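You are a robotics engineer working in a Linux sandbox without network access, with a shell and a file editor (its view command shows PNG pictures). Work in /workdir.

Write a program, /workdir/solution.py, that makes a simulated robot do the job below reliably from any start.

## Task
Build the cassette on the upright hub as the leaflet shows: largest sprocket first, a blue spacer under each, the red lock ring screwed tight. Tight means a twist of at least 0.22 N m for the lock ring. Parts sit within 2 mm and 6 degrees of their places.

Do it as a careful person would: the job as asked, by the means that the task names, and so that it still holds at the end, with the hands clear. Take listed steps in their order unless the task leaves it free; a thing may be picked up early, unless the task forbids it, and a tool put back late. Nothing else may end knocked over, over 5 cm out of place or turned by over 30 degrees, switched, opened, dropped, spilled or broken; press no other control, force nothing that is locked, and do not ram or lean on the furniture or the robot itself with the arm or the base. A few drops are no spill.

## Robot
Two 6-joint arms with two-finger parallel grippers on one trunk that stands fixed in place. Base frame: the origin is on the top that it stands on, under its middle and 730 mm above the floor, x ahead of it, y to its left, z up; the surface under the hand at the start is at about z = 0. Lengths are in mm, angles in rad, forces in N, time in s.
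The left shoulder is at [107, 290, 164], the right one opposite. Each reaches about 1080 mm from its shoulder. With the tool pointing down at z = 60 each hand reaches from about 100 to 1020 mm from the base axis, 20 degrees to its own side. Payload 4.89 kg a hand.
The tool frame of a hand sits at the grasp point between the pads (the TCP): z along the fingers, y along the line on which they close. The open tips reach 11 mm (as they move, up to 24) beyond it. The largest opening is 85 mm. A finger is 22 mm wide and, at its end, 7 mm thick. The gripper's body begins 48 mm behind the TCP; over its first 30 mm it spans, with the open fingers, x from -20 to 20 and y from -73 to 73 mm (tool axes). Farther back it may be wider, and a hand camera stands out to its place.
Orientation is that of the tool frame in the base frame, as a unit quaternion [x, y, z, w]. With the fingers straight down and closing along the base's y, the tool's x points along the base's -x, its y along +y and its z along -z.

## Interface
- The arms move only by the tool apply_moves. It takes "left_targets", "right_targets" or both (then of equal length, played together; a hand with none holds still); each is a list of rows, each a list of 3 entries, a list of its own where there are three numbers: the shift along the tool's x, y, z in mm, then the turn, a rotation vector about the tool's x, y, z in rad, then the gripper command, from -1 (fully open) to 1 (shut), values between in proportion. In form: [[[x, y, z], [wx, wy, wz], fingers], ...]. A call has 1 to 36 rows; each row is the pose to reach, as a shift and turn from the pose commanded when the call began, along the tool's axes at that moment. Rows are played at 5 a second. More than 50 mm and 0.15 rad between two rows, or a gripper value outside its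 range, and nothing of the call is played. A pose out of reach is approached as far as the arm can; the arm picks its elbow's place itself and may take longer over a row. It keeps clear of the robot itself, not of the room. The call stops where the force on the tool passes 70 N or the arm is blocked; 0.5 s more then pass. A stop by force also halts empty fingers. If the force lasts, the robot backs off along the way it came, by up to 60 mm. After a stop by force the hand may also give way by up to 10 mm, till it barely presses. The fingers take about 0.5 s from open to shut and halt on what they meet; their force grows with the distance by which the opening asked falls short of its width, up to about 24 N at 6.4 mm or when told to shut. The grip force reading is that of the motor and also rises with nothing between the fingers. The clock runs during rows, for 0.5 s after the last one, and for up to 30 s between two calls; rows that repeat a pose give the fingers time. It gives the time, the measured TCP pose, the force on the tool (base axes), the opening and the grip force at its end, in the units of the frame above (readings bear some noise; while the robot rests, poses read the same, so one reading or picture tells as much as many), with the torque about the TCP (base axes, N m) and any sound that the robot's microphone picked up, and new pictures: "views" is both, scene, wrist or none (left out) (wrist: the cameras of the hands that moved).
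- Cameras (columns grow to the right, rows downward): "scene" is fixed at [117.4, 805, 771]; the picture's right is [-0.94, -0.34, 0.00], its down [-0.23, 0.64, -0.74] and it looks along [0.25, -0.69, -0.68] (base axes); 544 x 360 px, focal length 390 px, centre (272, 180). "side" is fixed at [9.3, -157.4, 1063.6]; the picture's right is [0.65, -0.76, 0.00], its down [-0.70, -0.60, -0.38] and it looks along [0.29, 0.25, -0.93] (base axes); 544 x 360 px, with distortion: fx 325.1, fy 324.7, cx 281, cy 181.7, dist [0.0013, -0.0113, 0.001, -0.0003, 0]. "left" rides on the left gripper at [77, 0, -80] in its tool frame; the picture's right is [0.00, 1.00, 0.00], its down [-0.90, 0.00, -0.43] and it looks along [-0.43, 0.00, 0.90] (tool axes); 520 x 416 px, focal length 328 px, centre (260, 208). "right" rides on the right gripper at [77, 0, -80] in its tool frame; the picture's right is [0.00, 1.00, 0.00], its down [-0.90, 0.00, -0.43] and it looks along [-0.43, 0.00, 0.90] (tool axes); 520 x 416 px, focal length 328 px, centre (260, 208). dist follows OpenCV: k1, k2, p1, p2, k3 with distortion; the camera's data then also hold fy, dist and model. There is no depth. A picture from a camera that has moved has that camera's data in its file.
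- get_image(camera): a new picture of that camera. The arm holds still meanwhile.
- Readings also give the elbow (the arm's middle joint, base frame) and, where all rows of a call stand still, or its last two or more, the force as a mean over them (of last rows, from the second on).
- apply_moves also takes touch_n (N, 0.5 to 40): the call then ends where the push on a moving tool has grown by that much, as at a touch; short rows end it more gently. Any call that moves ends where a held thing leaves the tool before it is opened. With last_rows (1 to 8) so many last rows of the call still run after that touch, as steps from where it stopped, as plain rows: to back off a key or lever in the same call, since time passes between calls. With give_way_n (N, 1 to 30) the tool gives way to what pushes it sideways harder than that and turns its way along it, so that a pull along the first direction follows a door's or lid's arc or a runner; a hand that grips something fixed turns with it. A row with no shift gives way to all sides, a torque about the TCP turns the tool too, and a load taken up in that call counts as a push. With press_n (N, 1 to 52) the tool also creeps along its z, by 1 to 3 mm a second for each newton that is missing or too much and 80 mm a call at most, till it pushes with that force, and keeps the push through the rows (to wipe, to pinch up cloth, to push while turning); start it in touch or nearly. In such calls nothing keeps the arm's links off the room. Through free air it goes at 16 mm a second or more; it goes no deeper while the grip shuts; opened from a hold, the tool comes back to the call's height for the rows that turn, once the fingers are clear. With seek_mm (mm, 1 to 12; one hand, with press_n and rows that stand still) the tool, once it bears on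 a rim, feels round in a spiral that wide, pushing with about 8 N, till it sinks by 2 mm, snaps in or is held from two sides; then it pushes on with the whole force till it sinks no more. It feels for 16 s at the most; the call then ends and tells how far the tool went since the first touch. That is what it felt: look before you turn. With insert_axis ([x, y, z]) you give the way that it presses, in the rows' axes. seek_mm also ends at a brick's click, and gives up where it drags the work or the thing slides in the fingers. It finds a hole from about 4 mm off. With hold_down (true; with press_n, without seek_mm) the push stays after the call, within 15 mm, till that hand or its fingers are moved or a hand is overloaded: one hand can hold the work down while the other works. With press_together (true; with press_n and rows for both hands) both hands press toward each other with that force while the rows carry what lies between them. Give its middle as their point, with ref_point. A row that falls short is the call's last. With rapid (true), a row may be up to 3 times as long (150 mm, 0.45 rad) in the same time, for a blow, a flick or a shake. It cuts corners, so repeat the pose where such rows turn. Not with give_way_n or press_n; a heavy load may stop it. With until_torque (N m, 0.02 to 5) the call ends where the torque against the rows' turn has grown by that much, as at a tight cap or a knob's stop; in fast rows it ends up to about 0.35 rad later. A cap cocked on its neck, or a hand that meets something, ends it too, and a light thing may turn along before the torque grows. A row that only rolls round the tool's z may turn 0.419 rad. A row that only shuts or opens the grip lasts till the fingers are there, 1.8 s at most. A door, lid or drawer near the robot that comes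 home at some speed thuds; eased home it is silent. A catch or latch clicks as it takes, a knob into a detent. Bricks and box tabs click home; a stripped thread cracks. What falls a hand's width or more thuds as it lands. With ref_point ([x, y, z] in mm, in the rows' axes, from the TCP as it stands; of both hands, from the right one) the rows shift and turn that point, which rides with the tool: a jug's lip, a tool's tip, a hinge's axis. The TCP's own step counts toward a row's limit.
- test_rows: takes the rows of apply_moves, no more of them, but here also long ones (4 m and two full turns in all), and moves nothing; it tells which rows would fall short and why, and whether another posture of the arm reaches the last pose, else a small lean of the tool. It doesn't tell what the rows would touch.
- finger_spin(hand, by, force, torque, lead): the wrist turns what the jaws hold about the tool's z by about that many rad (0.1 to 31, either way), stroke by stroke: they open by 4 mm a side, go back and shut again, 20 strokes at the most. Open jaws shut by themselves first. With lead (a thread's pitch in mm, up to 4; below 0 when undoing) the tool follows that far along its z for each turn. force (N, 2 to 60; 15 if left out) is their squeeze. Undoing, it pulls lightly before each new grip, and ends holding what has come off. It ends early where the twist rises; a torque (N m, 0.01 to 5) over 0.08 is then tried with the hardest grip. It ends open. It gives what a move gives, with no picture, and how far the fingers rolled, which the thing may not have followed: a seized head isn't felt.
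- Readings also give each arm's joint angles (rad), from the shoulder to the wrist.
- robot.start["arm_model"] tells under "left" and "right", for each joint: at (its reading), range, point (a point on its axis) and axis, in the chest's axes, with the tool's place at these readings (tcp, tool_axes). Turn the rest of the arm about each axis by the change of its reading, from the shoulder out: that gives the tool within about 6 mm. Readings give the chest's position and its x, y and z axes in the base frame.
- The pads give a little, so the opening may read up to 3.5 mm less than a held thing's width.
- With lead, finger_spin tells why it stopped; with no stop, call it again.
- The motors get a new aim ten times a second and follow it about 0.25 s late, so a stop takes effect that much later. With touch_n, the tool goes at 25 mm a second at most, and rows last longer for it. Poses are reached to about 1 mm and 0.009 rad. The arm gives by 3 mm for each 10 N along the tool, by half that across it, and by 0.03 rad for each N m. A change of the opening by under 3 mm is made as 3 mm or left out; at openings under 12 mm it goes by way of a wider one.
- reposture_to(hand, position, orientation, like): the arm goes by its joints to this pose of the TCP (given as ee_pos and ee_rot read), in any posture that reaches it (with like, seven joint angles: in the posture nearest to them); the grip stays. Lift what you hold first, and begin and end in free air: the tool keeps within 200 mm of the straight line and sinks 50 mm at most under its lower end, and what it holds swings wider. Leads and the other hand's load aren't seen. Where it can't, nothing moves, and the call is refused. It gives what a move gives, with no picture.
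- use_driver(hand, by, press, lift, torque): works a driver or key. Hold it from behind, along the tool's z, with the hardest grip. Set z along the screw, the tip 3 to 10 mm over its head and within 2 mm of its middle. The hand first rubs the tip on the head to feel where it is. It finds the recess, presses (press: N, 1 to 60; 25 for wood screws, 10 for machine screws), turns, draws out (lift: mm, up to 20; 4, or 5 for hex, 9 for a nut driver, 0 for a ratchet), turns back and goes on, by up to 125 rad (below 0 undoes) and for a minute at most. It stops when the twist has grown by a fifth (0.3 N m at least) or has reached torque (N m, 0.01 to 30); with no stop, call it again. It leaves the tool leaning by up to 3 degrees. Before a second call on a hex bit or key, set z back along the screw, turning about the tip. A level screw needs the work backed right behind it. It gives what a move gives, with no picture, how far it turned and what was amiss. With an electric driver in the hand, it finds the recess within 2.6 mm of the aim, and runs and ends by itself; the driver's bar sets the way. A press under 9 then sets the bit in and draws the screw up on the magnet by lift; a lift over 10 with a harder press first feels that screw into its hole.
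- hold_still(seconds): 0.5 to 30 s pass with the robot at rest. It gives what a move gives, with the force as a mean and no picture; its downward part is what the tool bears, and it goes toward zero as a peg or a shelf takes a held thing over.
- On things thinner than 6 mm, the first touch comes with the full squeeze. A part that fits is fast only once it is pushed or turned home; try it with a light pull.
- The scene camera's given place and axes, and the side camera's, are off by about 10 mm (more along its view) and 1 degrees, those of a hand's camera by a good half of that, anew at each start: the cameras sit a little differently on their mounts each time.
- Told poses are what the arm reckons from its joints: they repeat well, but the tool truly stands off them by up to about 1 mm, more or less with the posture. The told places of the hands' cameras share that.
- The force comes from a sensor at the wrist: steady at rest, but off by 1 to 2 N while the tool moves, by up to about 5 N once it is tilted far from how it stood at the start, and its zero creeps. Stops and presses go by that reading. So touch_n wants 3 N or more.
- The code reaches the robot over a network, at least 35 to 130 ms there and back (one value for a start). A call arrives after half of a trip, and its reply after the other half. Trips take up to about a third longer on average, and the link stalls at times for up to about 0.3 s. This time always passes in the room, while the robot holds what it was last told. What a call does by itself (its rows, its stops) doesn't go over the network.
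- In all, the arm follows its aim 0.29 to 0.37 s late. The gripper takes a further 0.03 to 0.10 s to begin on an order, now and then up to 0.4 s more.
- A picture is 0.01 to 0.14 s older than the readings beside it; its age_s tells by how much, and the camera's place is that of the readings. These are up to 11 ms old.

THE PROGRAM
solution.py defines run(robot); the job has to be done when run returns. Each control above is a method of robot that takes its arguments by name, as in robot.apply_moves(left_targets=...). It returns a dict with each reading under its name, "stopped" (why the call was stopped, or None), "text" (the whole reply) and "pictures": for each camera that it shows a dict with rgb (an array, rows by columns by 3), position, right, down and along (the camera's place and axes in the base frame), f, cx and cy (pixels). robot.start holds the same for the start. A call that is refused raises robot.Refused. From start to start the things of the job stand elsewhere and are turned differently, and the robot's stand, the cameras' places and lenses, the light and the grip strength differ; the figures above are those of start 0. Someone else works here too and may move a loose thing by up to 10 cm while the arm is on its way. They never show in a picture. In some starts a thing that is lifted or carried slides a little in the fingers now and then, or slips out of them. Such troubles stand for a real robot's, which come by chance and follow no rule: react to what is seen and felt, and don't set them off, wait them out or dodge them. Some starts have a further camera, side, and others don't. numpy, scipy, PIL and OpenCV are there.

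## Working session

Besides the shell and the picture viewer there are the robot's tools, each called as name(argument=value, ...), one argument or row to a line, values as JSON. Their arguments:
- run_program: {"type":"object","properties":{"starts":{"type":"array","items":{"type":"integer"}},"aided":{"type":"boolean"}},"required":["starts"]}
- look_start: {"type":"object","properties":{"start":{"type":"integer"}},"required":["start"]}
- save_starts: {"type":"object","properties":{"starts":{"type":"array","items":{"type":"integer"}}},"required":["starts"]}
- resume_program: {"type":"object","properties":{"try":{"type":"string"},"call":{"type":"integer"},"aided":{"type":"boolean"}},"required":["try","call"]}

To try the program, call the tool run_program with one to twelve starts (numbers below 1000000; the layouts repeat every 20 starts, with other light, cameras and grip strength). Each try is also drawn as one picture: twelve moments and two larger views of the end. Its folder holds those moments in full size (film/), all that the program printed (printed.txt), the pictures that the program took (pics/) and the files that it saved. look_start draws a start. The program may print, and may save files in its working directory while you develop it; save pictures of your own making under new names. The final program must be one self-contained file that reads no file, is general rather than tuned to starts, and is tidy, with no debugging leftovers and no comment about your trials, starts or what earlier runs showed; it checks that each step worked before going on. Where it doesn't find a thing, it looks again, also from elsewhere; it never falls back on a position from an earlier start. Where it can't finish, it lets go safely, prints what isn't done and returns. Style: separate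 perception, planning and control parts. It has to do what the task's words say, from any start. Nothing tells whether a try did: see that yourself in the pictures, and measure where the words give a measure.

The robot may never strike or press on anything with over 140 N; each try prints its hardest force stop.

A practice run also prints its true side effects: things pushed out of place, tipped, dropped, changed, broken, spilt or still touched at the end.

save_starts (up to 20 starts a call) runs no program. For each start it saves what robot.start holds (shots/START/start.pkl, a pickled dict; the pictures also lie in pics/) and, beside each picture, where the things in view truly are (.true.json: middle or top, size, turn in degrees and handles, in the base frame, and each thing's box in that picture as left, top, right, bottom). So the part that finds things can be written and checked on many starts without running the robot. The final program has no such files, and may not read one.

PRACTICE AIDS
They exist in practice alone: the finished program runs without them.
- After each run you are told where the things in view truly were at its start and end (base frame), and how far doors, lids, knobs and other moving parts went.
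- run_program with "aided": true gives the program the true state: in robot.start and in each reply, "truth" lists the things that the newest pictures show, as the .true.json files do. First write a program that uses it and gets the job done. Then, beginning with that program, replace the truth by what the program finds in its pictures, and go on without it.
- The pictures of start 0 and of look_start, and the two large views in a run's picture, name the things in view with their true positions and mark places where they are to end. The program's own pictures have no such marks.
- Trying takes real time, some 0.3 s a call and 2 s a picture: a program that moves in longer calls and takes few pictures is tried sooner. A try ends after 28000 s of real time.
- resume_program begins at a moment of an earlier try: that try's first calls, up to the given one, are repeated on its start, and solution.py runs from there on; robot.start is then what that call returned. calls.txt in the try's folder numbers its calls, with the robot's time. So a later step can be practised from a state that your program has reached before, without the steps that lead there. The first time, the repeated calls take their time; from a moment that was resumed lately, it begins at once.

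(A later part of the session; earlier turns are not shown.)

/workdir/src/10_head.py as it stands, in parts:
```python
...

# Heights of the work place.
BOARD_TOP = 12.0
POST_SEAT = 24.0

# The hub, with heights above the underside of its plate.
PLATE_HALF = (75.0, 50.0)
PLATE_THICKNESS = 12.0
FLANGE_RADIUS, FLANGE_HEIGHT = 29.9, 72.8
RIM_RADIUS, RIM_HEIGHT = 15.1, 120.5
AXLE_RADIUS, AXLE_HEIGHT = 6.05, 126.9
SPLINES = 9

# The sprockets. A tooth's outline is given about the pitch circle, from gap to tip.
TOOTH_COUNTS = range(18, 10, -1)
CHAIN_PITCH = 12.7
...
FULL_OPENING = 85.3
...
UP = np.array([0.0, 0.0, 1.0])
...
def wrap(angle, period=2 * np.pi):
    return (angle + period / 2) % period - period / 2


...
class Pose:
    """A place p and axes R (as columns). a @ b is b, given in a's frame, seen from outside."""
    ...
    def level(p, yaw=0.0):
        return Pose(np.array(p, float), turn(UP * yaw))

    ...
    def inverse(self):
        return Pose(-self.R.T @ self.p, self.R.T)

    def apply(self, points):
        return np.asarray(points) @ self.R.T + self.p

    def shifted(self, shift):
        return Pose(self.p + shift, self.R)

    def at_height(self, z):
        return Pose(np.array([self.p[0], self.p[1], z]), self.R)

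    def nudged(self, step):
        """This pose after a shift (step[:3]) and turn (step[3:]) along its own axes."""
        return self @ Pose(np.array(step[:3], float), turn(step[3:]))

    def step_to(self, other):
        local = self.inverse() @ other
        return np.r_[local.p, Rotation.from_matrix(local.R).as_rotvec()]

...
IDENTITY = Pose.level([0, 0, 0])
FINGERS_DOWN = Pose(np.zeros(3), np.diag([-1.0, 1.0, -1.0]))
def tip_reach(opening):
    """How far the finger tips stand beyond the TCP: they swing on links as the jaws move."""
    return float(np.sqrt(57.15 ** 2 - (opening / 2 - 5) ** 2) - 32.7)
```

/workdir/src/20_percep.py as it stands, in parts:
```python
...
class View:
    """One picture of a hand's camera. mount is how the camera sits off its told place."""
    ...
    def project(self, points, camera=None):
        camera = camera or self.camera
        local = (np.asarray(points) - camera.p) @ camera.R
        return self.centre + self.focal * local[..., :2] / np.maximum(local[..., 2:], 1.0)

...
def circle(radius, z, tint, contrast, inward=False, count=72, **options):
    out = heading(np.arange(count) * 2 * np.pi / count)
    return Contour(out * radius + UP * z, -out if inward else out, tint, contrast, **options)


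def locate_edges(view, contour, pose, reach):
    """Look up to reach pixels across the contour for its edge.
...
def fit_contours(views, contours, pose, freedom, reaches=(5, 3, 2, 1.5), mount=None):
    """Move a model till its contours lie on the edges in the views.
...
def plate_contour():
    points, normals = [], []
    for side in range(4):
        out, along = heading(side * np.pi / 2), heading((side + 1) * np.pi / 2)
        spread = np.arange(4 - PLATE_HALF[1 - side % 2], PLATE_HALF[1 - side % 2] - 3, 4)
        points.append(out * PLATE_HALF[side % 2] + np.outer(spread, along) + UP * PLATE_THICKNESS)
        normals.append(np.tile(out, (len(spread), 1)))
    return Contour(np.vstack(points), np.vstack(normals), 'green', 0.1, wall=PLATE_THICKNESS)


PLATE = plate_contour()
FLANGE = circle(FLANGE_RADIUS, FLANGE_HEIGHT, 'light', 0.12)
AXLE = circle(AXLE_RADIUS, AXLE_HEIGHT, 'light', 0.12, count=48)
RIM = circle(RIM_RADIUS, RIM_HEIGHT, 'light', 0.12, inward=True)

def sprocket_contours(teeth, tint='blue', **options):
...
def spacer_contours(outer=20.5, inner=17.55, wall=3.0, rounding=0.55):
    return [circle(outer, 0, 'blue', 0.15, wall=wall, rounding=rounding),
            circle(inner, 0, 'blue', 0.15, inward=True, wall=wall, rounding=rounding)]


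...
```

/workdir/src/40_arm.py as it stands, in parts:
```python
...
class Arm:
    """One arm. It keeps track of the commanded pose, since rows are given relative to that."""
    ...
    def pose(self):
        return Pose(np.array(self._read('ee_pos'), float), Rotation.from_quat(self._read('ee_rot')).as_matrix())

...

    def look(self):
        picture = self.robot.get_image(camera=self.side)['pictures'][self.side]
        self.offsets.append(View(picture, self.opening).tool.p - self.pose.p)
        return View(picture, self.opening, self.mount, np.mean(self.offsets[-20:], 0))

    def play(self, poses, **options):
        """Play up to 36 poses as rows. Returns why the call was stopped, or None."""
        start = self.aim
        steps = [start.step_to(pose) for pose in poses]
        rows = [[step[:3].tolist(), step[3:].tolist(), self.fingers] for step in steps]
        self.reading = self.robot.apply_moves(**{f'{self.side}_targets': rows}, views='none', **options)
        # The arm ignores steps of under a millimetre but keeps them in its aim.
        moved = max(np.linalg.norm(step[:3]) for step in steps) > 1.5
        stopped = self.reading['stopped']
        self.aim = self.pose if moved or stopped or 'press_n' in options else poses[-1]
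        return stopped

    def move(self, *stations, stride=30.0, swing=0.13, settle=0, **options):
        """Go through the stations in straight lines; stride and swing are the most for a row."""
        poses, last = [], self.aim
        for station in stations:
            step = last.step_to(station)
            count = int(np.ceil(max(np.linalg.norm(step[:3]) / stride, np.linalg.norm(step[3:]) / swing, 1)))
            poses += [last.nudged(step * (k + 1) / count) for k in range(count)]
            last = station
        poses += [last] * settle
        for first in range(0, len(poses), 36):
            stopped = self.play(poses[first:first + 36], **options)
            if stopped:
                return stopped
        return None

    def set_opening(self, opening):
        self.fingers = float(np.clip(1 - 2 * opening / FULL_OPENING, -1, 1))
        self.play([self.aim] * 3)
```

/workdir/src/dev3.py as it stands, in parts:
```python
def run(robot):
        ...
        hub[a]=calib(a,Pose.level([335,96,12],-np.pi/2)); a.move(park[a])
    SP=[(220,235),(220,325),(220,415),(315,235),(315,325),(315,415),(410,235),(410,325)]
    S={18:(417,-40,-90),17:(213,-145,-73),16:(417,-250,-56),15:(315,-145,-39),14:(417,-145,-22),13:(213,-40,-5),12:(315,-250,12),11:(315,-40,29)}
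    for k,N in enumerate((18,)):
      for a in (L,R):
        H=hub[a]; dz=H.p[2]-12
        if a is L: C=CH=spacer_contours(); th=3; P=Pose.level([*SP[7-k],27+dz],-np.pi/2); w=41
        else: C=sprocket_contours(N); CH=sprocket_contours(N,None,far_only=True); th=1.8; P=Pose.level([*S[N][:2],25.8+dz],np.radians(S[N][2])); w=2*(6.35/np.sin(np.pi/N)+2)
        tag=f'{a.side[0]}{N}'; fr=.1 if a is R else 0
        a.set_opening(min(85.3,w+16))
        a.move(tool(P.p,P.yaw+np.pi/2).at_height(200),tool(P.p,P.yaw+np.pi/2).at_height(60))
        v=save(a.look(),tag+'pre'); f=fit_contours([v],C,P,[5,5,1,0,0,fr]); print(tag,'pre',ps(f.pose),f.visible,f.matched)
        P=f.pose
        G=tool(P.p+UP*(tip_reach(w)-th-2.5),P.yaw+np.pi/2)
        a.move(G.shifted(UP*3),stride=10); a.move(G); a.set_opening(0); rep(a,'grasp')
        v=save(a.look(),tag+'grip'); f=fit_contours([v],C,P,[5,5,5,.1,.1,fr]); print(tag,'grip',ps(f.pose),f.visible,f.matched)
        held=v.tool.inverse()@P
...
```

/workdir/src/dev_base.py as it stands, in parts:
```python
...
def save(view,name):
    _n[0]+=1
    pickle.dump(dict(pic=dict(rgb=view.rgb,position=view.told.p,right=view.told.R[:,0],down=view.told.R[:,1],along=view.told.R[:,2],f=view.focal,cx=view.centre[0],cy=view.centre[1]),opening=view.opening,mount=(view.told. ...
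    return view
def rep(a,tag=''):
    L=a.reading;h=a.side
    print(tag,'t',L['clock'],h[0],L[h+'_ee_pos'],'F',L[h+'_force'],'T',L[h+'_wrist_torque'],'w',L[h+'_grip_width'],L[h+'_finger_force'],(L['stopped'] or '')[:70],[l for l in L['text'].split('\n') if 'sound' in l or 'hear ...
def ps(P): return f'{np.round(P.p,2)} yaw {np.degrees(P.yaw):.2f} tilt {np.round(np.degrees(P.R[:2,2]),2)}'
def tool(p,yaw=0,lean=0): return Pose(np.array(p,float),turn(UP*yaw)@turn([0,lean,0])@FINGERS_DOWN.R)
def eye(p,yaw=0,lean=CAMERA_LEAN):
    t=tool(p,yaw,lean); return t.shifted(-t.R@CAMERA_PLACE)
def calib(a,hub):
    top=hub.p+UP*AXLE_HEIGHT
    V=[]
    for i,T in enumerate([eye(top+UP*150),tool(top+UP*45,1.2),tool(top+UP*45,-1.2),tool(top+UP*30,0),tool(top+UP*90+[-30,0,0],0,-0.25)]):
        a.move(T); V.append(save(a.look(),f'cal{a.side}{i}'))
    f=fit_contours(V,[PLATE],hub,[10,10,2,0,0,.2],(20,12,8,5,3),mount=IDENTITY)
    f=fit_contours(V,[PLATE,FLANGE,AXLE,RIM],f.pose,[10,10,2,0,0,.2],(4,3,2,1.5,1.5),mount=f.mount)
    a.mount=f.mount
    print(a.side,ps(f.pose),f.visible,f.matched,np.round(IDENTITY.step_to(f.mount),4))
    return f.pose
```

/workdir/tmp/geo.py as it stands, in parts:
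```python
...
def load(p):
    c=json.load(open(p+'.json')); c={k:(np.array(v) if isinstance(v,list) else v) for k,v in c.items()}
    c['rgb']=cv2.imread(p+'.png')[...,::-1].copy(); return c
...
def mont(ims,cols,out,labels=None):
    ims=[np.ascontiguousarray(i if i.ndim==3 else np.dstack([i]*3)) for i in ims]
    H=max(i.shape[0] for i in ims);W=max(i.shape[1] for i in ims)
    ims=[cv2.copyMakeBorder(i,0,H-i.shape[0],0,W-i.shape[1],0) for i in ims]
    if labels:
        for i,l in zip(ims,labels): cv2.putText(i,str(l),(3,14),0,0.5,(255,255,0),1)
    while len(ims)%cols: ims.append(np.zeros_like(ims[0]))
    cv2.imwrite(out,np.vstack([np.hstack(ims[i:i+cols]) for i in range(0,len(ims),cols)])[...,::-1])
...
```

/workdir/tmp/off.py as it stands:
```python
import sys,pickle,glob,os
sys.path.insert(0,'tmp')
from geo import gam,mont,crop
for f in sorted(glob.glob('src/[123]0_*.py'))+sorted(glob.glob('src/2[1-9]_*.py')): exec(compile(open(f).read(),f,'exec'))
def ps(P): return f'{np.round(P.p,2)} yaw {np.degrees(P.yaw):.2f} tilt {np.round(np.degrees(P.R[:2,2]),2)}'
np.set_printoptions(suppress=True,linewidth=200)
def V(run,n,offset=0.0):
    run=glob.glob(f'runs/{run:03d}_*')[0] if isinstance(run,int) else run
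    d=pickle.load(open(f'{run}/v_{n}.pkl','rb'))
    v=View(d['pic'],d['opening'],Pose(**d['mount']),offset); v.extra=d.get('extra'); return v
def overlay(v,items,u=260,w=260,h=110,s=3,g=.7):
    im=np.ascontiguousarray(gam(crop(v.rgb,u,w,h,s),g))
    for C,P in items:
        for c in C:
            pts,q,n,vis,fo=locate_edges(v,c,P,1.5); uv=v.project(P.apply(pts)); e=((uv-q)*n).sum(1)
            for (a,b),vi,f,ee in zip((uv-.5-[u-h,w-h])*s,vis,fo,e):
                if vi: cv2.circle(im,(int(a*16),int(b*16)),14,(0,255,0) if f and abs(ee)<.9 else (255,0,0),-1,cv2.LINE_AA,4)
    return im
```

```bash
cd /workdir; cat > tmp/t.py <<'E'
import pickle,numpy as np
np.set_printoptions(suppress=True,linewidth=200,precision=2,floatmode='fixed',sign=' ')
log=pickle.load(open('runs/009_start0/log.pkl','rb'))
for side in ('left','right'):
    L=[l for l in log if l[0]==side and l[1]!='far']
    d=np.array([l[3]-l[2] for l in L]); e=np.array([l[4]-l[3] for l in L]); tags=np.array([l[1] for l in L])
    e-=e.mean(0)
    print(side,'std',e.std(0))
    for t in dict.fromkeys(tags):
        m=tags==t; m[0]=False; i=np.where(m)[0]
        u=d[i]/np.maximum(np.linalg.norm(d[i],axis=1,keepdims=True),1e-9)
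        print(t.ljust(8),'rms',np.sqrt((e[i]**2).mean(0)),'rms of change',np.sqrt(((e[i]-e[i-1])**2).mean(0)),'along move',np.round((e[i]*u).sum(1).mean(),2))
    m=np.array([t[0]=='r' for t in tags]); u=d[m]/np.linalg.norm(d[m],axis=1,keepdims=True)
    A=np.linalg.lstsq(u,e[m],rcond=None)[0]; print(A, 'resid',(e[m]-u@A).std(0))
import pickle
s=pickle.load(open('shots/0/start.pkl','rb'))
print(s['arm_model']['left'])
E
python3 tmp/t.py
```

```text
left std [ 0.26  0.25  0.23]
r2.4     rms [ 0.24  0.29  0.25] rms of change [ 0.35  0.50  0.36] along move -0.14
r4       rms [ 0.25  0.32  0.23] rms of change [ 0.42  0.52  0.31] along move -0.1
r8       rms [ 0.25  0.29  0.22] rms of change [ 0.29  0.44  0.27] along move -0.08
r20      rms [ 0.35  0.18  0.29] rms of change [ 0.53  0.23  0.49] along move -0.09
z1x3     rms [ 0.23  0.15  0.20] rms of change [ 0.30  0.14  0.20] along move 0.06
z4x3     rms [ 0.24  0.14  0.26] rms of change [ 0.27  0.19  0.31] along move -0.03
z8x1.5   rms [ 0.23  0.15  0.16] rms of change [ 0.28  0.17  0.24] along move -0.06
z3x5     rms [ 0.19  0.17  0.17] rms of change [ 0.19  0.20  0.26] along move 0.01
z4x3t    rms [ 0.27  0.32  0.29] rms of change [ 0.46  0.37  0.49] along move -0.19
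z2x5t    rms [ 0.37  0.30  0.30] rms of change [ 0.21  0.30  0.52] along move -0.22
z1x12    rms [ 0.27  0.20  0.17] rms of change [ 0.35  0.17  0.23] along move -0.09
up       rms [ 0.06  0.19  0.13] rms of change [ 0.13  0.08  0.26] along move 0.05
still    rms [ 0.06  0.16  0.14] rms of change [ 0.00  0.06  0.10] along move 0.0
settle   rms [ 0.13  0.13  0.19] rms of change [ 0.14  0.06  0.18] along move 0.19
[[-0.10 -0.04 -0.06]
 [-0.14 -0.11  0.17]
 [ 0.06 -0.04 -0.05]] resid [ 0.24  0.27  0.23]
right std [ 0.27  0.28  0.28]
r2.4     rms [ 0.29  0.27  0.27] rms of change [ 0.38  0.35  0.39] along move -0.06
r4       rms [ 0.31  0.24  0.36] rms of change [ 0.41  0.32  0.60] along move -0.14
r8       rms [ 0.23  0.29  0.28] rms of change [ 0.33  0.49  0.38] along move -0.15
r20      rms [ 0.27  0.38  0.30] rms of change [ 0.37  0.47  0.40] along move -0.2
z1x3     rms [ 0.09  0.17  0.19] rms of change [ 0.13  0.22  0.25] along move -0.06
z4x3     rms [ 0.28  0.15  0.23] rms of change [ 0.42  0.18  0.22] along move 0.02
z8x1.5   rms [ 0.34  0.29  0.30] rms of change [ 0.46  0.31  0.49] along move -0.06
z3x5     rms [ 0.19  0.23  0.14] rms of change [ 0.19  0.24  0.23] along move -0.06
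z4x3t    rms [ 0.15  0.30  0.15] rms of change [ 0.24  0.43  0.19] along move -0.05
z2x5t    rms [ 0.12  0.36  0.34] rms of change [ 0.15  0.18  0.62] along move -0.26
z1x12    rms [ 0.28  0.28  0.37] rms of change [ 0.22  0.12  0.55] along move -0.26
up       rms [ 0.39  0.13  0.32] rms of change [ 0.21  0.14  0.66] along move 0.27
still    rms [ 0.44  0.08  0.24] rms of change [ 0.08  0.06  0.10] along move 0.0
settle   rms [ 0.46  0.27  0.06] rms of change [ 0.21  0.22  0.24] along move 0.03
[[-0.11  0.00  0.02]
 [-0.07 -0.15 -0.00]
 [-0.02 -0.06 -0.14]] resid [ 0.26  0.27  0.29]
{'at': [-0.34837, 0.03944, 0.0, 1.71758, 1.75685, 1.57062, -0.34819], 'range': [[-2.96706, 2.96706], [-1.65806, 1.95477], [0.0, 0.0], [0.03491, 2.86234], [-1.15192, 4.76475], [-2.96706, 2.96706], [-3.05433, 3.05433]], 'point': [[60.0, 420.0, 0.0], [107.1, 290.3, 0.0], [107.1, 290.3, 0.0], [78.1, 419.1, 424.7], [440.2, 550.6, 352.1], [483.6, 431.2, 352.1], [577.6, 465.4, 252.1]], 'axis': [[0.0, 0.0, -1.0], [-0.3413, 0.9399, 0.0], [0.0, 0.0, 0.0], [-0.3413, 0.9399, 0.0], [0.3413, -0.9399, 0.0], [0.9399, 0.3413, -0.0002], [0.0001, 0.0003, 1.0]], 'slides': [False, False, False, False, False, False, False], 'tcp': [577.5, 465.3, 110.0], 'tool_axes': [[-1.0, -0.0001, 0.0001], [-0.0001, 1.0, -0.0003], [-0.0001, -0.0003, -1.0]]}
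```

```bash
cd /workdir
cp -r src src_old1
python3 - <<'E'
s=open('src/10_head.py').read()
a=s.index("# Heights of the work place."); b=s.index("# The sprockets.")
s=s[:a]+'''# Heights of the work place.
BOARD_TOP = 12.0
POST_SEAT = 24.0

# The hub. Its origin is the middle of its upper rim, and its x axis runs through a spline.
HUB_HEIGHT = 120.5
PLATE_HALF, PLATE_THICKNESS = (75.0, 50.0), 12.0
FLANGE_RADIUS, FLANGE_LEVEL = 29.9, -47.7
AXLE_RADIUS, AXLE_LEVEL = 6.05, 6.4
RIM_RADIUS = 15.1
STACK_BASE = -36.5
SPLINES = 9

'''+s[b:]
open('src/10_head.py','w').write(s)
s=open('src/20_percep.py').read()
s=s.replace("+ UP * PLATE_THICKNESS)","+ UP * (PLATE_THICKNESS - HUB_HEIGHT))").replace("FLANGE_HEIGHT","FLANGE_LEVEL").replace("AXLE_HEIGHT","AXLE_LEVEL").replace("RIM_HEIGHT","0")
open('src/20_percep.py','w').write(s)
s=open('src/40_arm.py').read()
a=s.index("    def look(self):")
s=s[:a]+'''    def look(self):
        picture = self.robot.get_image(camera=self.side)['pictures'][self.side]
        self.offsets.append(View(picture, self.opening).tool.p - self.pose.p)
        view = View(picture, self.opening, self.mount, np.mean(self.offsets[-20:], 0))
        self.aim = view.tool
        return view

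    def follow(self, poses, **options):
        """Play the poses as rows. Returns whether the last one was reached."""
        for first in range(0, len(poses), 36):
            steps = [self.aim.step_to(pose) for pose in poses[first:first + 36]]
            rows = [[step[:3].tolist(), step[3:].tolist(), self.fingers] for step in steps]
            self.reading = self.robot.apply_moves(**{f'{self.side}_targets': rows}, views='none', **options)
            self.aim = self.aim.nudged(steps[-1])
            miss = self.aim.step_to(self.pose)
            if self.reading['stopped'] or np.linalg.norm(miss[:3]) > 3 or np.linalg.norm(miss[3:]) > 0.03:
                self.aim = self.pose
                return False
        return True

    def move(self, *stations, stride=35.0, **options):
        return self.follow(line(self.aim, *stations, stride=stride), **options)

    def set_opening(self, opening):
        self.fingers = float(np.clip(1 - 2 * opening / FULL_OPENING, -1, 1))
        self.follow([self.aim] * 2)


def line(start, *stations, stride, swing=0.13):
    """Poses along straight lines through the stations, at most stride and swing apart."""
    poses = []
    for station in stations:
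        step = start.step_to(station)
        count = int(np.ceil(max(np.linalg.norm(step[:3]) / stride, np.linalg.norm(step[3:]) / swing, 1)))
        poses += [start.nudged(step * (k + 1) / count) for k in range(count)]
        start = station
    return poses
'''
open('src/40_arm.py','w').write(s)
s=open('src/dev_base.py').read()
s=s.replace("top=hub.p+UP*AXLE_HEIGHT","top=hub.p+UP*AXLE_LEVEL")
open('src/dev_base.py','w').write(s)
E
cat > src/dev5.py <<'E'
def run(robot):
    L,R=Arm(robot,'left'),Arm(robot,'right')
    park={L:eye([310,340,380]),R:eye([310,-150,380])}
    for a in (L,R): a.move(a.aim.at_height(max(330,a.aim.p[2])),park[a]); save(a.look(),'park'+a.side)
    hub={}
    for a in (R,L):
        hub[a]=calib(a,Pose.level([335,96,132.5],-np.pi/2)); a.move(park[a])
    pickle.dump({a.side:dict(mount=a.mount.__dict__,hub=hub[a].__dict__,offsets=a.offsets) for a in (L,R)},open('cal.pkl','wb'))
    SP=[(220,235),(220,325),(220,415),(315,235),(315,325),(315,415),(410,235),(410,325)]
    S={18:(417,-40,-90),17:(213,-145,-73),16:(417,-250,-56),15:(315,-145,-39),14:(417,-145,-22),13:(213,-40,-5),12:(315,-250,12),11:(315,-40,29)}
    seat=STACK_BASE
    for k,N in enumerate(range(18,10,-1)):
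      for a in (L,R):
        H=hub[a]; dz=H.p[2]-132.5
        if a is L: C=CH=spacer_contours(); th=3; P=Pose.level([*SP[7-k],27+dz],-np.pi/2); w=41; gy=np.pi/2
        else:
            C=sprocket_contours(N); CH=sprocket_contours(N,None,far_only=True); th=1.8; P=Pose.level([*S[N][:2],25.8+dz],np.radians(S[N][2])); w=2*(6.35/np.sin(np.pi/N)+2)
            gy=min([np.pi/2+j*2*np.pi/N for j in range(N)],key=lambda g: wrap(g+P.yaw)**2+wrap(g+H.yaw)**2)
        tag=f'{a.side[0]}{N}'; fr=.1 if a is R else 0
        a.fingers=1-2*min(85.3,w+16)/85.3
        grasp=lambda P: tool(P.p+UP*(tip_reach(w)-th-1.5),P.yaw+gy)
        ok=a.move(grasp(P).at_height(200),grasp(P).shifted(UP*22))
        v=save(a.look(),tag+'pre'); f=fit_contours([v],C,P,[5,5,1,0,0,fr]); print(tag,'pre',ok,ps(f.pose),f.visible,f.matched)
        P=f.pose; G=grasp(P)
        a.move(G,stride=7); a.set_opening(0); rep(a,'grasp')
        held=a.aim.inverse()@P
        T=tool(H.p+UP*(AXLE_LEVEL+10+tip_reach(w)),H.yaw+gy)
        a.follow(line(a.aim,G.shifted(UP*10),stride=4)+line(G.shifted(UP*10),G.at_height(T.p[2]),T,stride=30)); rep(a,'carry')
        def see(name):
            nonlocal held,H
            v=save(a.look(),tag+name); f=fit_contours([v],CH,v.tool@held,[3,3,1,.1,.1,fr],(3,2,1.5)); held=v.tool.inverse()@f.pose
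            g=fit_contours([v],[PLATE,AXLE,RIM],H,[5,5,1,.01,.01,.1]); H=Pose.level(g.pose.p,g.pose.yaw)
            print(tag,name,ps(FINGERS_DOWN@held),f.visible,f.matched,'hub',ps(g.pose),g.visible,g.matched,'rel',np.round(f.pose.p-H.p,2))
        def at(z): return Pose.level(H.p+UP*(z+th),H.yaw)@held.inverse()
        def st(name): print('  ',name,'bottom',np.round((a.pose@held).p-UP*th-H.p,2),'seat',round(seat,2),'F',a.force,(a.reading['stopped'] or '')[:30])
        see('hover')
        end=seat+(2 if a is L else 0.3)
        for attempt in range(3):
            a.move(at(5),stride=7); see(f'above{attempt}')
            mid=max(end,-9)
            ok=a.follow([at(1.5)]+line(at(1.5),at(mid),stride=1.5)+line(at(mid),at(end),stride=3),touch_n=4); st('down')
            if (a.pose@held).p[2]-th-H.p[2]<max(end+1.5,-7): break
        save(a.look(),tag+'down')
        a.set_opening(min(85.3,w+12))
        a.move(T,stride=10); v=save(a.look(),tag+'after')
        g=fit_contours([v],[PLATE,AXLE,RIM],H,[5,5,1,.01,.01,.1]); H=hub[a]=Pose.level(g.pose.p,g.pose.yaw)
        seat+=th
        f=fit_contours([v],CH,H.shifted(UP*seat),[.3,.3,5,.1,.1,fr]); print(tag,'after',ps(H.inverse()@f.pose),round(seat,2),f.visible,f.matched)
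        a.move(T.at_height(200),park[a])
        if N in (18,14,11): save(a.look(),tag+'park')
    a=L; H=hub[a]
    a.move(eye(H.p+UP*150)); save(a.look(),'top'); a.move(park[a])
    print('stack done',a.reading['clock'])
E
cat src/10_head.py src/20_percep.py src/40_arm.py src/dev_base.py src/dev5.py > solution.py
```

```text
(no output)
```

run_program(
  starts=[0],
  aided=true,
)

```text
start 0: the program crashed; ended at 97 s after 68 calls; force stops 0; side effects: cas spacer6 is still touched; picture: runs/010_start0/film.png
truly, at the start (base frame, mm): cassette spacer middle [220.0, 235.0, 26.0], turned -90.0 degrees; eighteen tooth sprocket middle [417.0, -40.0, 25.0], turned -90.0 degrees; cassette spacer middle [220.0, 325.0, 26.0], turned -90.0 degrees; seventeen tooth sprocket middle [213.0, -145.0, 25.0], turned -73.0 degrees; cassette spacer middle [220.0, 415.0, 26.0], turned -90.0 degrees; sixteen tooth sprocket middle [417.0, -250.0, 25.0], turned -56.0 degrees; cassette spacer middle [315.0, 235.0, 26.0], turned -90.0 degrees; fifteen tooth sprocket middle [315.0, -145.0, 25.0], turned -39.0 degrees; cassette spacer middle [315.0, 325.0, 26.0], turned -90.0 degrees; fourteen tooth sprocket middle [417.0, -145.0, 25.0], turned -22.0 degrees; cassette spacer middle [315.0, 415.0, 26.0], turned -90.0 degrees; thirteen tooth sprocket middle [213.0, -40.0, 25.0], turned -5.0 degrees; cassette spacer middle [410.0, 235.0, 26.0], turned -90.0 degrees; twelve tooth sprocket middle [315.0, -250.0, 25.0], turned 12.0 degrees; cassette spacer middle [410.0, 325.0, 26.0], turned -90.0 degrees; eleven tooth sprocket middle [315.0, -40.0, 25.0], turned 29.0 degrees
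truly, at the end (base frame, mm): cassette spacer middle [220.0, 235.0, 26.0], turned -90.0 degrees; eighteen tooth sprocket middle [335.0, 95.0, 100.0], turned -91.0 degrees; cassette spacer middle [220.0, 325.0, 26.0], turned -90.0 degrees; seventeen tooth sprocket middle [213.0, -145.0, 25.0], turned -73.0 degrees; cassette spacer middle [220.0, 415.0, 26.0], turned -90.0 degrees; sixteen tooth sprocket middle [417.0, -250.0, 25.0], turned -56.0 degrees; cassette spacer middle [315.0, 235.0, 26.0], turned -90.0 degrees; fifteen tooth sprocket middle [315.0, -145.0, 25.0], turned -39.0 degrees; cassette spacer middle [315.0, 325.0, 26.0], turned -90.0 degrees; fourteen tooth sprocket middle [417.0, -145.0, 25.0], turned -22.0 degrees; cassette spacer middle [315.0, 415.0, 26.0], turned -90.0 degrees; thirteen tooth sprocket middle [213.0, -40.0, 25.0], turned -5.0 degrees; cassette spacer middle [335.0, 95.0, 140.0], turned -89.0 degrees; twelve tooth sprocket middle [315.0, -250.0, 25.0], turned 12.0 degrees; cassette spacer middle [335.0, 95.0, 98.0], turned -90.0 degrees; eleven tooth sprocket middle [315.0, -40.0, 25.0], turned 29.0 degrees
 [417.0, -40.4, 36.4] F [0.4, 0.5, 0.5] T [-0.05, 0.02, 0.0] w 76.8 23.9  []
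carry t 70.8 r [334.5, 95.5, 162.7] F [0.9, 0.7, -0.4] T [-0.08, 0.13, 0.0] w 76.8 23.9  []
r18 hover [ -0.09   0.09 -10.63] yaw -90.09 tilt [ 0.29 -0.21] [95 28] [92 28] hub [335.    94.92 133.27] yaw -90.76 tilt [-0.56  0.05] [120  48  72] [70 47 18] rel [-0.5   0.34 19.02]
r18 above0 [ -0.04   0.09 -10.68] yaw -90.09 tilt [ 0.27 -0.24] [95 28] [89 27] hub [335.18  95.   132.99] yaw -90.62 tilt [-0.51  0.02] [120  48  72] [67 48 27] rel [ 0.75 -0.54  7.28]
   down bottom [ -0.2    0.07 -33.67] seat -33.5 F [ 0.1 -0.1  0.4] 
r18 after [ -0.17  -0.23 -32.38] yaw -0.54 tilt [-0.12  0.26] -31.7 [106  28] [90 26]
l17 pre True [409.99 234.79  26.74] yaw -90.00 tilt [0. 0.] [72 72] [72 70]
grasp t 88.6 l [411.2, 234.4, 44.5] F [0.5, 0.2, 0.2] T [-0.03, 0.08, 0.01] w 40.8 23.8  []
carry t 92.0 l [335.4, 94.3, 171.9] F [0.6, 0.4, 0.2] T [-0.06, 0.08, 0.01] w 40.8 24.1  []
l17 hover [ -1.18  -0.3  -17.1 ] yaw -90.00 tilt [ 0.43 -0.3 ] [51 72] [39 68] hub [334.94  94.94 133.04] yaw -90.02 tilt [-0.53 -0.04] [120  48  72] [82 48 36] rel [-0.94 -0.89 21.66]
l17 above0 [ -1.47  -0.31 -16.79] yaw -90.00 tilt [ 0.21 -0.09] [51 72] [39 70] hub [335.09  94.69 133.25] yaw -89.89 tilt [-0.43 -0.03] [120  48  72] [74 48 30] rel [0.06 0.49 8.21]
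   down bottom [-0.05  0.04 -4.24] seat -31.7 F [0.  0.6 0.3] stopped in row 7 (left hand): 
l17 above1 [ -0.97  -0.2  -16.84] yaw -89.99 tilt [9.39 0.48] [52 72] [41 69] hub [335.19  94.79 132.93] yaw -89.89 tilt [-0.42 -0.02] [120  48  72] [73 48 31] rel [-0.02  0.03  8.56]
Traceback (most recent call last):
  File "solution.py", line 461, in run
    ok=a.follow([at(1.5)]+line(at(1.5),at(mid),stride=1.5)+line(at(mid),at(end),stride=3),touch_n=4); st('down')
  File "solution.py", line 370, in follow
    self.reading = self.robot.apply_moves(**{f'{self.side}_targets': rows}, views='none', **options)
                   ~~~~~~~~~~~~~~~~~~~~~~^^^^^^^^^^^^^^^^^^^^^^^^^^^^^^^^^^^^^^^^^^^^^^^^^^^^^^^^^^^
Refused: row 1 steps farther than a row can; nothing moved
```

```bash
cd /workdir; grep -v '^grasp\|^carry' runs/010_start0/printed.txt | cut -c1-230; tail -3 runs/010_start0/calls.txt | cut -c1-200
```

```text
right [334.92  94.88 133.25] yaw -90.52 tilt [0. 0.] [600 360 240 360] [416 228 193 242] [-1.0981 -2.4972 -5.8111  0.0027 -0.0059  0.0123]
left [334.99  94.88 133.21] yaw -89.85 tilt [0. 0.] [600 360 240 360] [420 225 191 227] [-0.627  -2.4057 -1.9719  0.0022  0.0059 -0.0064]
l18 pre True [410.08 324.67  26.75] yaw -90.00 tilt [0. 0.] [72 72] [72 64]
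l18 hover [ -0.68  -0.25 -17.11] yaw -90.00 tilt [ 0.77 -0.36] [52 72] [48 66] hub [335.09  94.78 132.97] yaw -89.80 tilt [-0.35 -0.04] [120  48  72] [81 48 40] rel [-1.01  0.74 22.7 ]
l18 above0 [ -0.64  -0.29 -17.19] yaw -90.00 tilt [ 0.09 -0.11] [52 72] [44 71] hub [335.32  94.78 132.9 ] yaw -89.86 tilt [-0.34 -0.04] [120  48  72] [71 48 35] rel [ 0.41 -0.74  7.58]
   down bottom [ -0.36   0.22 -34.5 ] seat -36.5 F [ 0.2 -0.3  0.5] 
l18 after [ -0.21   0.06 -34.29] yaw 0.00 tilt [ 0.01 -0.23] -33.5 [72 72] [37 32]
r18 pre True [416.92 -40.09  25.84] yaw -90.55 tilt [0. 0.] [180  63] [170  62]
r18 hover [ -0.09   0.09 -10.63] yaw -90.09 tilt [ 0.29 -0.21] [95 28] [92 28] hub [335.    94.92 133.27] yaw -90.76 tilt [-0.56  0.05] [120  48  72] [70 47 18] rel [-0.5   0.34 19.02]
r18 above0 [ -0.04   0.09 -10.68] yaw -90.09 tilt [ 0.27 -0.24] [95 28] [89 27] hub [335.18  95.   132.99] yaw -90.62 tilt [-0.51  0.02] [120  48  72] [67 48 27] rel [ 0.75 -0.54  7.28]
   down bottom [ -0.2    0.07 -33.67] seat -33.5 F [ 0.1 -0.1  0.4] 
r18 after [ -0.17  -0.23 -32.38] yaw -0.54 tilt [-0.12  0.26] -31.7 [106  28] [90 26]
l17 pre True [409.99 234.79  26.74] yaw -90.00 tilt [0. 0.] [72 72] [72 70]
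l17 hover [ -1.18  -0.3  -17.1 ] yaw -90.00 tilt [ 0.43 -0.3 ] [51 72] [39 68] hub [334.94  94.94 133.04] yaw -90.02 tilt [-0.53 -0.04] [120  48  72] [82 48 36] rel [-0.94 -0.89 21.66]
l17 above0 [ -1.47  -0.31 -16.79] yaw -90.00 tilt [ 0.21 -0.09] [51 72] [39 70] hub [335.09  94.69 133.25] yaw -89.89 tilt [-0.43 -0.03] [120  48  72] [74 48 30] rel [0.06 0.49 8.21]
   down bottom [-0.05  0.04 -4.24] seat -31.7 F [0.  0.6 0.3] stopped in row 7 (left hand): 
l17 above1 [ -0.97  -0.2  -16.84] yaw -89.99 tilt [9.39 0.48] [52 72] [41 69] hub [335.19  94.79 132.93] yaw -89.89 tilt [-0.42 -0.02] [120  48  72] [73 48 31] rel [-0.02  0.03  8.56]
Traceback (most recent call last):
  File "solution.py", line 461, in run
    ok=a.follow([at(1.5)]+line(at(1.5),at(mid),stride=1.5)+line(at(mid),at(end),stride=3),touch_n=4); st('down')
  File "solution.py", line 370, in follow
    self.reading = self.robot.apply_moves(**{f'{self.side}_targets': rows}, views='none', **options)
                   ~~~~~~~~~~~~~~~~~~~~~~^^^^^^^^^^^^^^^^^^^^^^^^^^^^^^^^^^^^^^^^^^^^^^^^^^^^^^^^^^^
Refused: row 1 steps farther than a row can; nothing moved
65 95.4 s apply_moves
66 96.6 s apply_moves
67 96.6 s get_image
```

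```bash
cd /workdir; cat > tmp/t.py <<'E'
exec(open('tmp/off.py').read())
import warnings; warnings.simplefilter('ignore')
H0=Pose.level([335,95,132.5],-np.pi/2)
for run,side in ((10,'right'),(8,'right')):
    Vs=[V(run,f'cal{side}{i}') for i in range(5)]
    C=[PLATE,FLANGE,AXLE,RIM]
    f=fit_contours(Vs,[PLATE],H0,[10,10,2,0,0,.2],(20,12,8,5,3),mount=IDENTITY)
    f=fit_contours(Vs,C,f.pose,[10,10,2,0,0,.2],(4,3,2,1.5,1.5,1.5,1.5),mount=f.mount)
    print(ps(f.pose),np.round(IDENTITY.step_to(f.mount),4),f.matched)
    for v in Vs:
        out=[]
        for c in C:
            pts,q,n,vis,fo=locate_edges(v,c,f.pose,2.5); e=((q-v.project(f.pose.apply(pts)))*n).sum(1); e[~fo]=np.nan
            if c is PLATE:
                k=np.round(np.arctan2(c.normals[:,1],c.normals[:,0])/(np.pi/2))%4
                out.append(np.round([np.nanmedian(e[k==j]) for j in range(4)],1))
            else: out.append(np.round(np.nanmedian(np.roll(e,len(e)//8).reshape(4,-1),1),1))
        print('  ',*out)
ims=[overlay(v,[(C,f.pose)],260,215,130,3) for v in Vs[:4]]
mont(ims,2,'tmp/a.png')
E
python3 tmp/t.py
```

```text
[334.92  94.88 133.28] yaw -90.51 tilt [0. 0.] [-1.1071 -2.4893 -5.8137  0.0027 -0.0058  0.0122] [423 229 193 244]
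   [ 0.1 -0.1  0.   0.3] [-0.7  0.1 -0.2 -0.4] [-2.7 -1.5 -1.3 -1.9] [-1.  -0.7 -2.2 -0.7]
   [ 0.1 -0.1  0.2  0.5] [-1.3  0.   0.2 -0.1] [-0.  -0.2 -0.1  0. ] [ 0.7  0.2 -0.3 -0. ]
   [ 0.  -0.1 -0.9  0.4] [-0.2  0.6 -0.7 -0.5] [-0.4  0.   0.6  0.3] [-0.7 -1.  -0.2 -0.8]
   [ 0.1  0.1 -0.2 -1.7] [-0.1  0.4 -0.4 -1.1] [ 0.1 -0.1 -0.1  0.1] [ 0.1 -1.2  0.4  0.1]
   [-0.1  0.  -0.  -1.1] [ 0.2 -2.1 -0.   0.3] [ 0.1 -0.1  0.2  0.2] [-0.6 -0.7 -0.8  0.3]
[335.    94.91 133.02] yaw -90.03 tilt [0. 0.] [-1.9737 -2.543  -5.7093  0.0022 -0.0022  0.0046] [428 222 194 248]
   [ 0.2 -0.1  0.3  0.3] [-0.3 -0.1 -0.4 -0.3] [-2.  -1.7 -2.1 -2.2] [-1.6 -0.9 -1.5 -0.2]
   [0.1 0.  0.1 0.3] [-1.3  0.3  0.1 -0.3] [-0.  -0.1 -0.1 -0.2] [ 0.5 -0.  -0.5  0.1]
   [ 0.2 -0.1 -1.1  0.4] [ 0.2  0.4 -1.  -0.5] [-0.  -0.   0.2  0.3] [-1.  -1.1 -0.  -0.5]
   [ 0.1 -0.  -0.1 -1.3] [-0.3 -1.5 -0.1 -1. ] [-0.  -0.2  0.1  0.2] [ 0.4 -1.2  0.4  0.2]
   [-0.2 -0.1 -0.1 -1.2] [0.1 0.3 0.2 0.3] [-0.2 -0.1  0.3  0.4] [-0.8 -0.5 -0.7  0.2]
```

View /workdir/tmp/a.png

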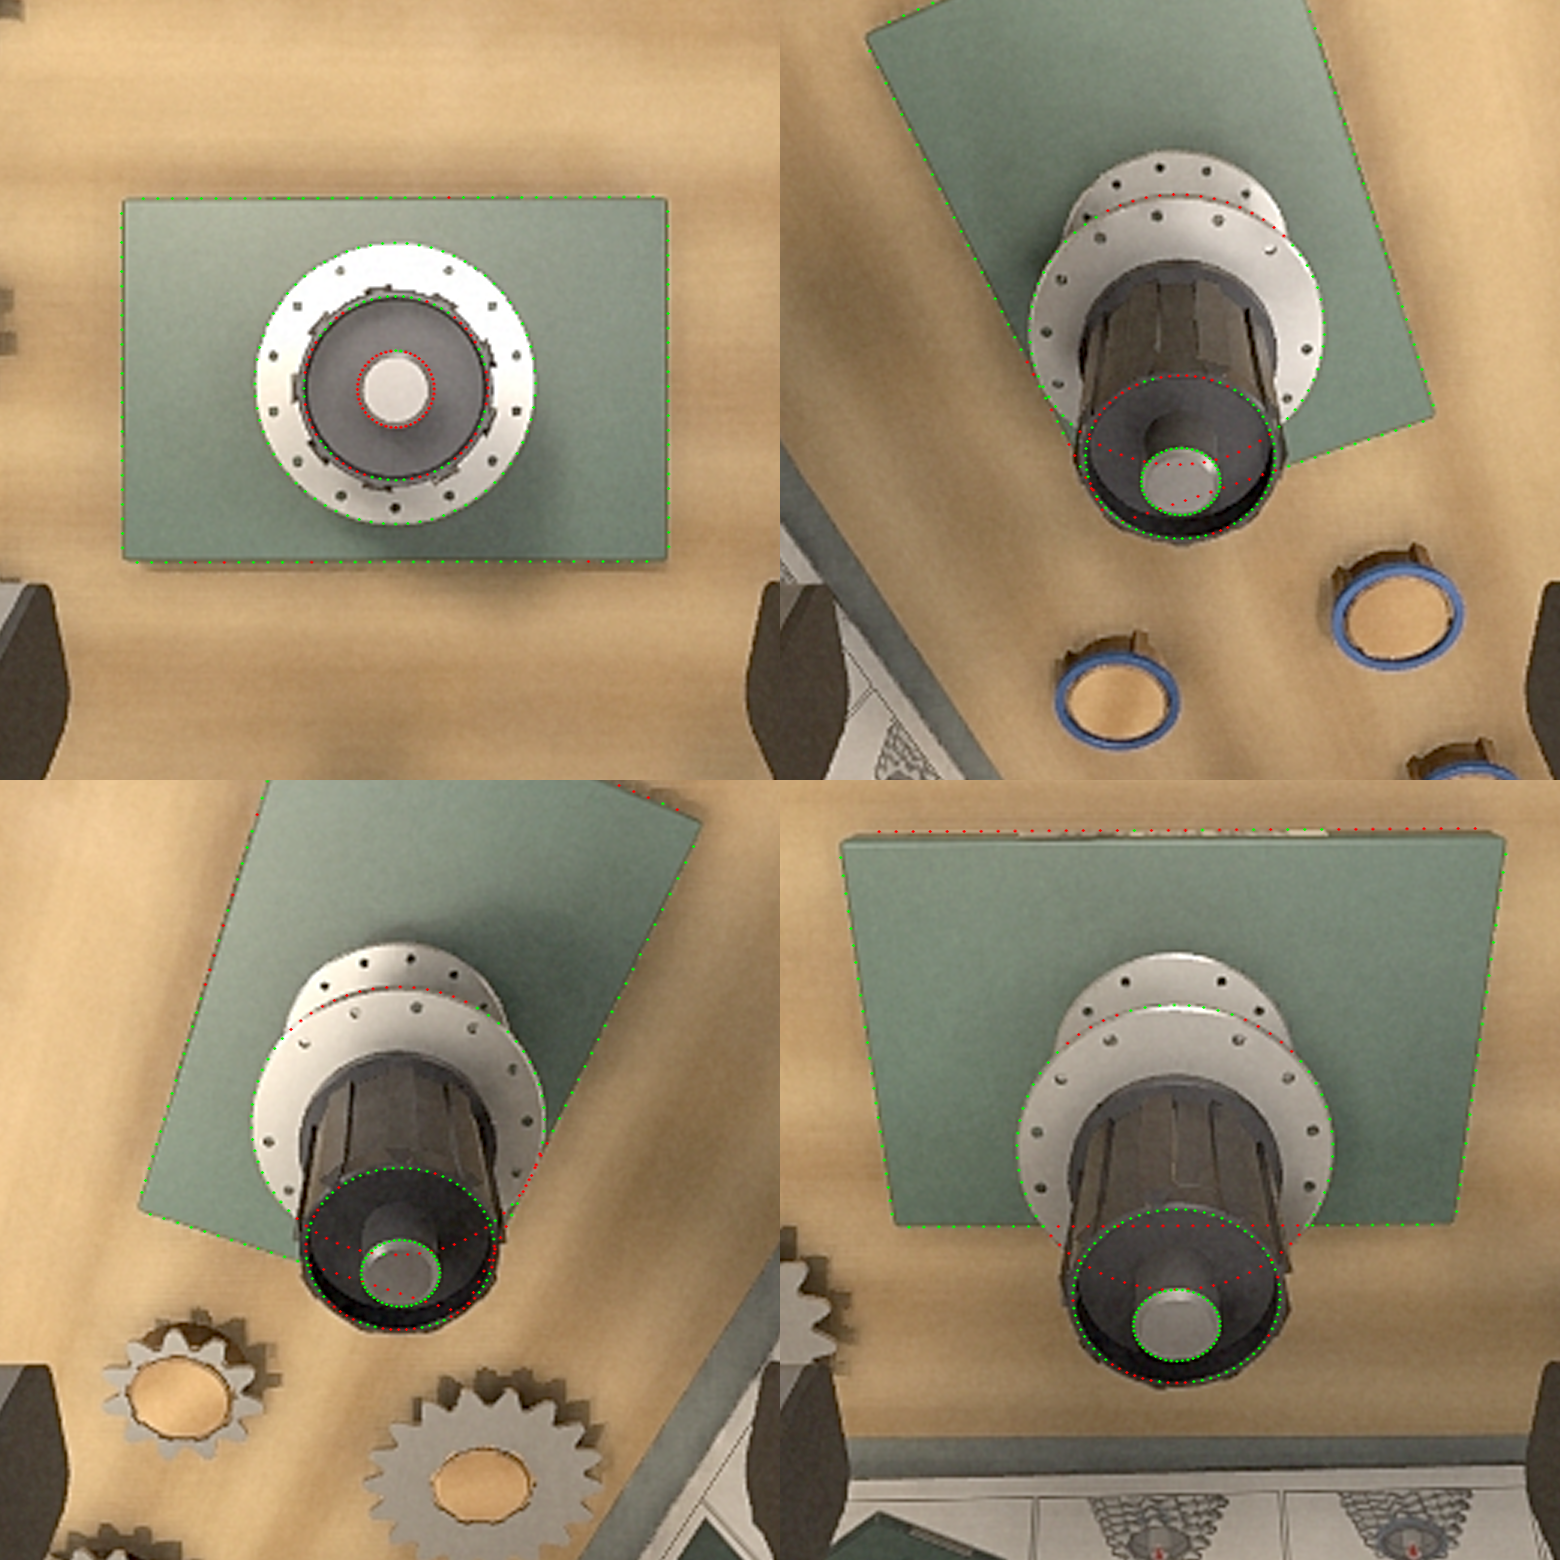

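```bash
cd /workdir; cat > tmp/hubfit.py <<'E'
exec(open('tmp/off.py').read())
import warnings; warnings.simplefilter('ignore')
H0=Pose.level([335,95,132.5],-np.pi/2)
sets=[[V(run,f'cal{side}{i}') for i in range(5)] for run,side in ((10,'right'),(8,'right'),(10,'left'),(8,'left'),(7,'right'))]
def model(q):
    global PLATE_HALF,HUB_HEIGHT
    PLATE_HALF=(q[0],q[1]); HUB_HEIGHT=q[2]
    p=plate_contour(); p.far_only=True
    return [p,circle(q[3],q[4],'light',.12),circle(q[5],q[6],'light',.12,count=48),circle(q[7],q[8],'light',.12,count=48),circle(q[9],0,'light',.12,inward=True)]
q=np.array([75,50,120.5,29.9,-47.7,6.05,6.4,5.1,7.4,15.1])
C=model(q); F=[]
for Vs in sets:
    f=fit_contours(Vs,C[:1],H0,[10,10,2,0,0,.2],(20,12,8,5,3),mount=IDENTITY)
    F.append(fit_contours(Vs,C,f.pose,[10,10,2,0,0,.2],(4,3,2,1.5,1.5),mount=f.mount))
for it in range(3):
    C=model(q); n0=[len(c.points) for c in C]
    E=[[[locate_edges(v,c,f.pose,1.2) for c in C] for v in Vs] for Vs,f in zip(sets,F)]
    def res(x):
        dq=x[:10]; out=[dq/1.0]
        for s,(Vs,f) in enumerate(zip(sets,F)):
            y=x[10+10*s:20+10*s]; P=f.pose.nudged([*y[:3],0,0,y[3]/100]); M=f.mount.nudged([*y[4:7],*(y[7:]/100)])
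            for v,Ev in zip(Vs,E[s]):
                for j,(pts,px,n,vis,fo) in enumerate(Ev):
                    pts=pts.copy()
                    if j==0:
                        ex=np.abs(np.abs(pts[:,0])-q[0])<1e-6; pts[ex,0]+=np.sign(pts[ex,0])*dq[0]; pts[~ex,1]+=np.sign(pts[~ex,1])*dq[1]; pts[:,2]-=dq[2]
                    else:
                        k=1+2*j; pts[:,:2]*=1+dq[k]/q[k]
                        if j<4: pts[:,2]+=dq[k+1]
                    out.append((((v.project(P.apply(pts),v.told@M)-px)*n).sum(1))[fo])
        return np.concatenate(out)
    x=least_squares(res,np.zeros(10+10*len(sets)),loss='cauchy',f_scale=.4,max_nfev=12).x
    q=q+x[:10]; print(np.round(q,2))
    C=model(q)
    F=[fit_contours(Vs,C,f.pose.nudged([*x[10+10*s:13+10*s],0,0,0]),[10,10,2,0,0,.2],(1.5,1.5),mount=f.mount) for s,(Vs,f) in enumerate(zip(sets,F))]
for f in F: print(ps(f.pose),np.round(IDENTITY.step_to(f.mount),4),f.visible,f.matched)
E
python3 tmp/hubfit.py
```

```text
[ 75.08  50.15 120.91  29.87 -48.02   6.1    5.85   5.12   7.33  15.26]
[ 74.92  50.03 120.83  29.81 -48.1    6.1    5.59   5.13   7.1   15.36]
[ 74.92  50.03 120.89  29.81 -48.2    6.1    5.48   5.13   6.98  15.45]
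[334.9   94.97 133.76] yaw -90.39 tilt [0. 0.] [-1.2501 -2.9081 -5.7138  0.001  -0.0048  0.0106] [480 360 240 240 360] [369 234 192 130 239]
[334.96  94.94 133.4 ] yaw -90.03 tilt [0. 0.] [-1.9446 -3.109  -5.5154  0.0001 -0.0022  0.0047] [480 360 240 240 360] [380 226 195 141 255]
[334.97  94.91 133.72] yaw -89.87 tilt [0. 0.] [-0.5056 -2.8445 -1.7365  0.0003  0.0054 -0.0062] [504 360 240 240 360] [403 226 192 121 245]
[334.99  94.81 134.18] yaw -90.02 tilt [0. 0.] [-0.2309 -2.9105 -2.359  -0.0007  0.0039 -0.004 ] [504 360 240 240 360] [398 224 193 120 247]
[334.95  94.85 133.37] yaw -90.05 tilt [0. 0.] [-1.8817 -3.1948 -5.3043  0.     -0.0021  0.0051] [480 360 240 240 360] [382 229 192 135 244]
```

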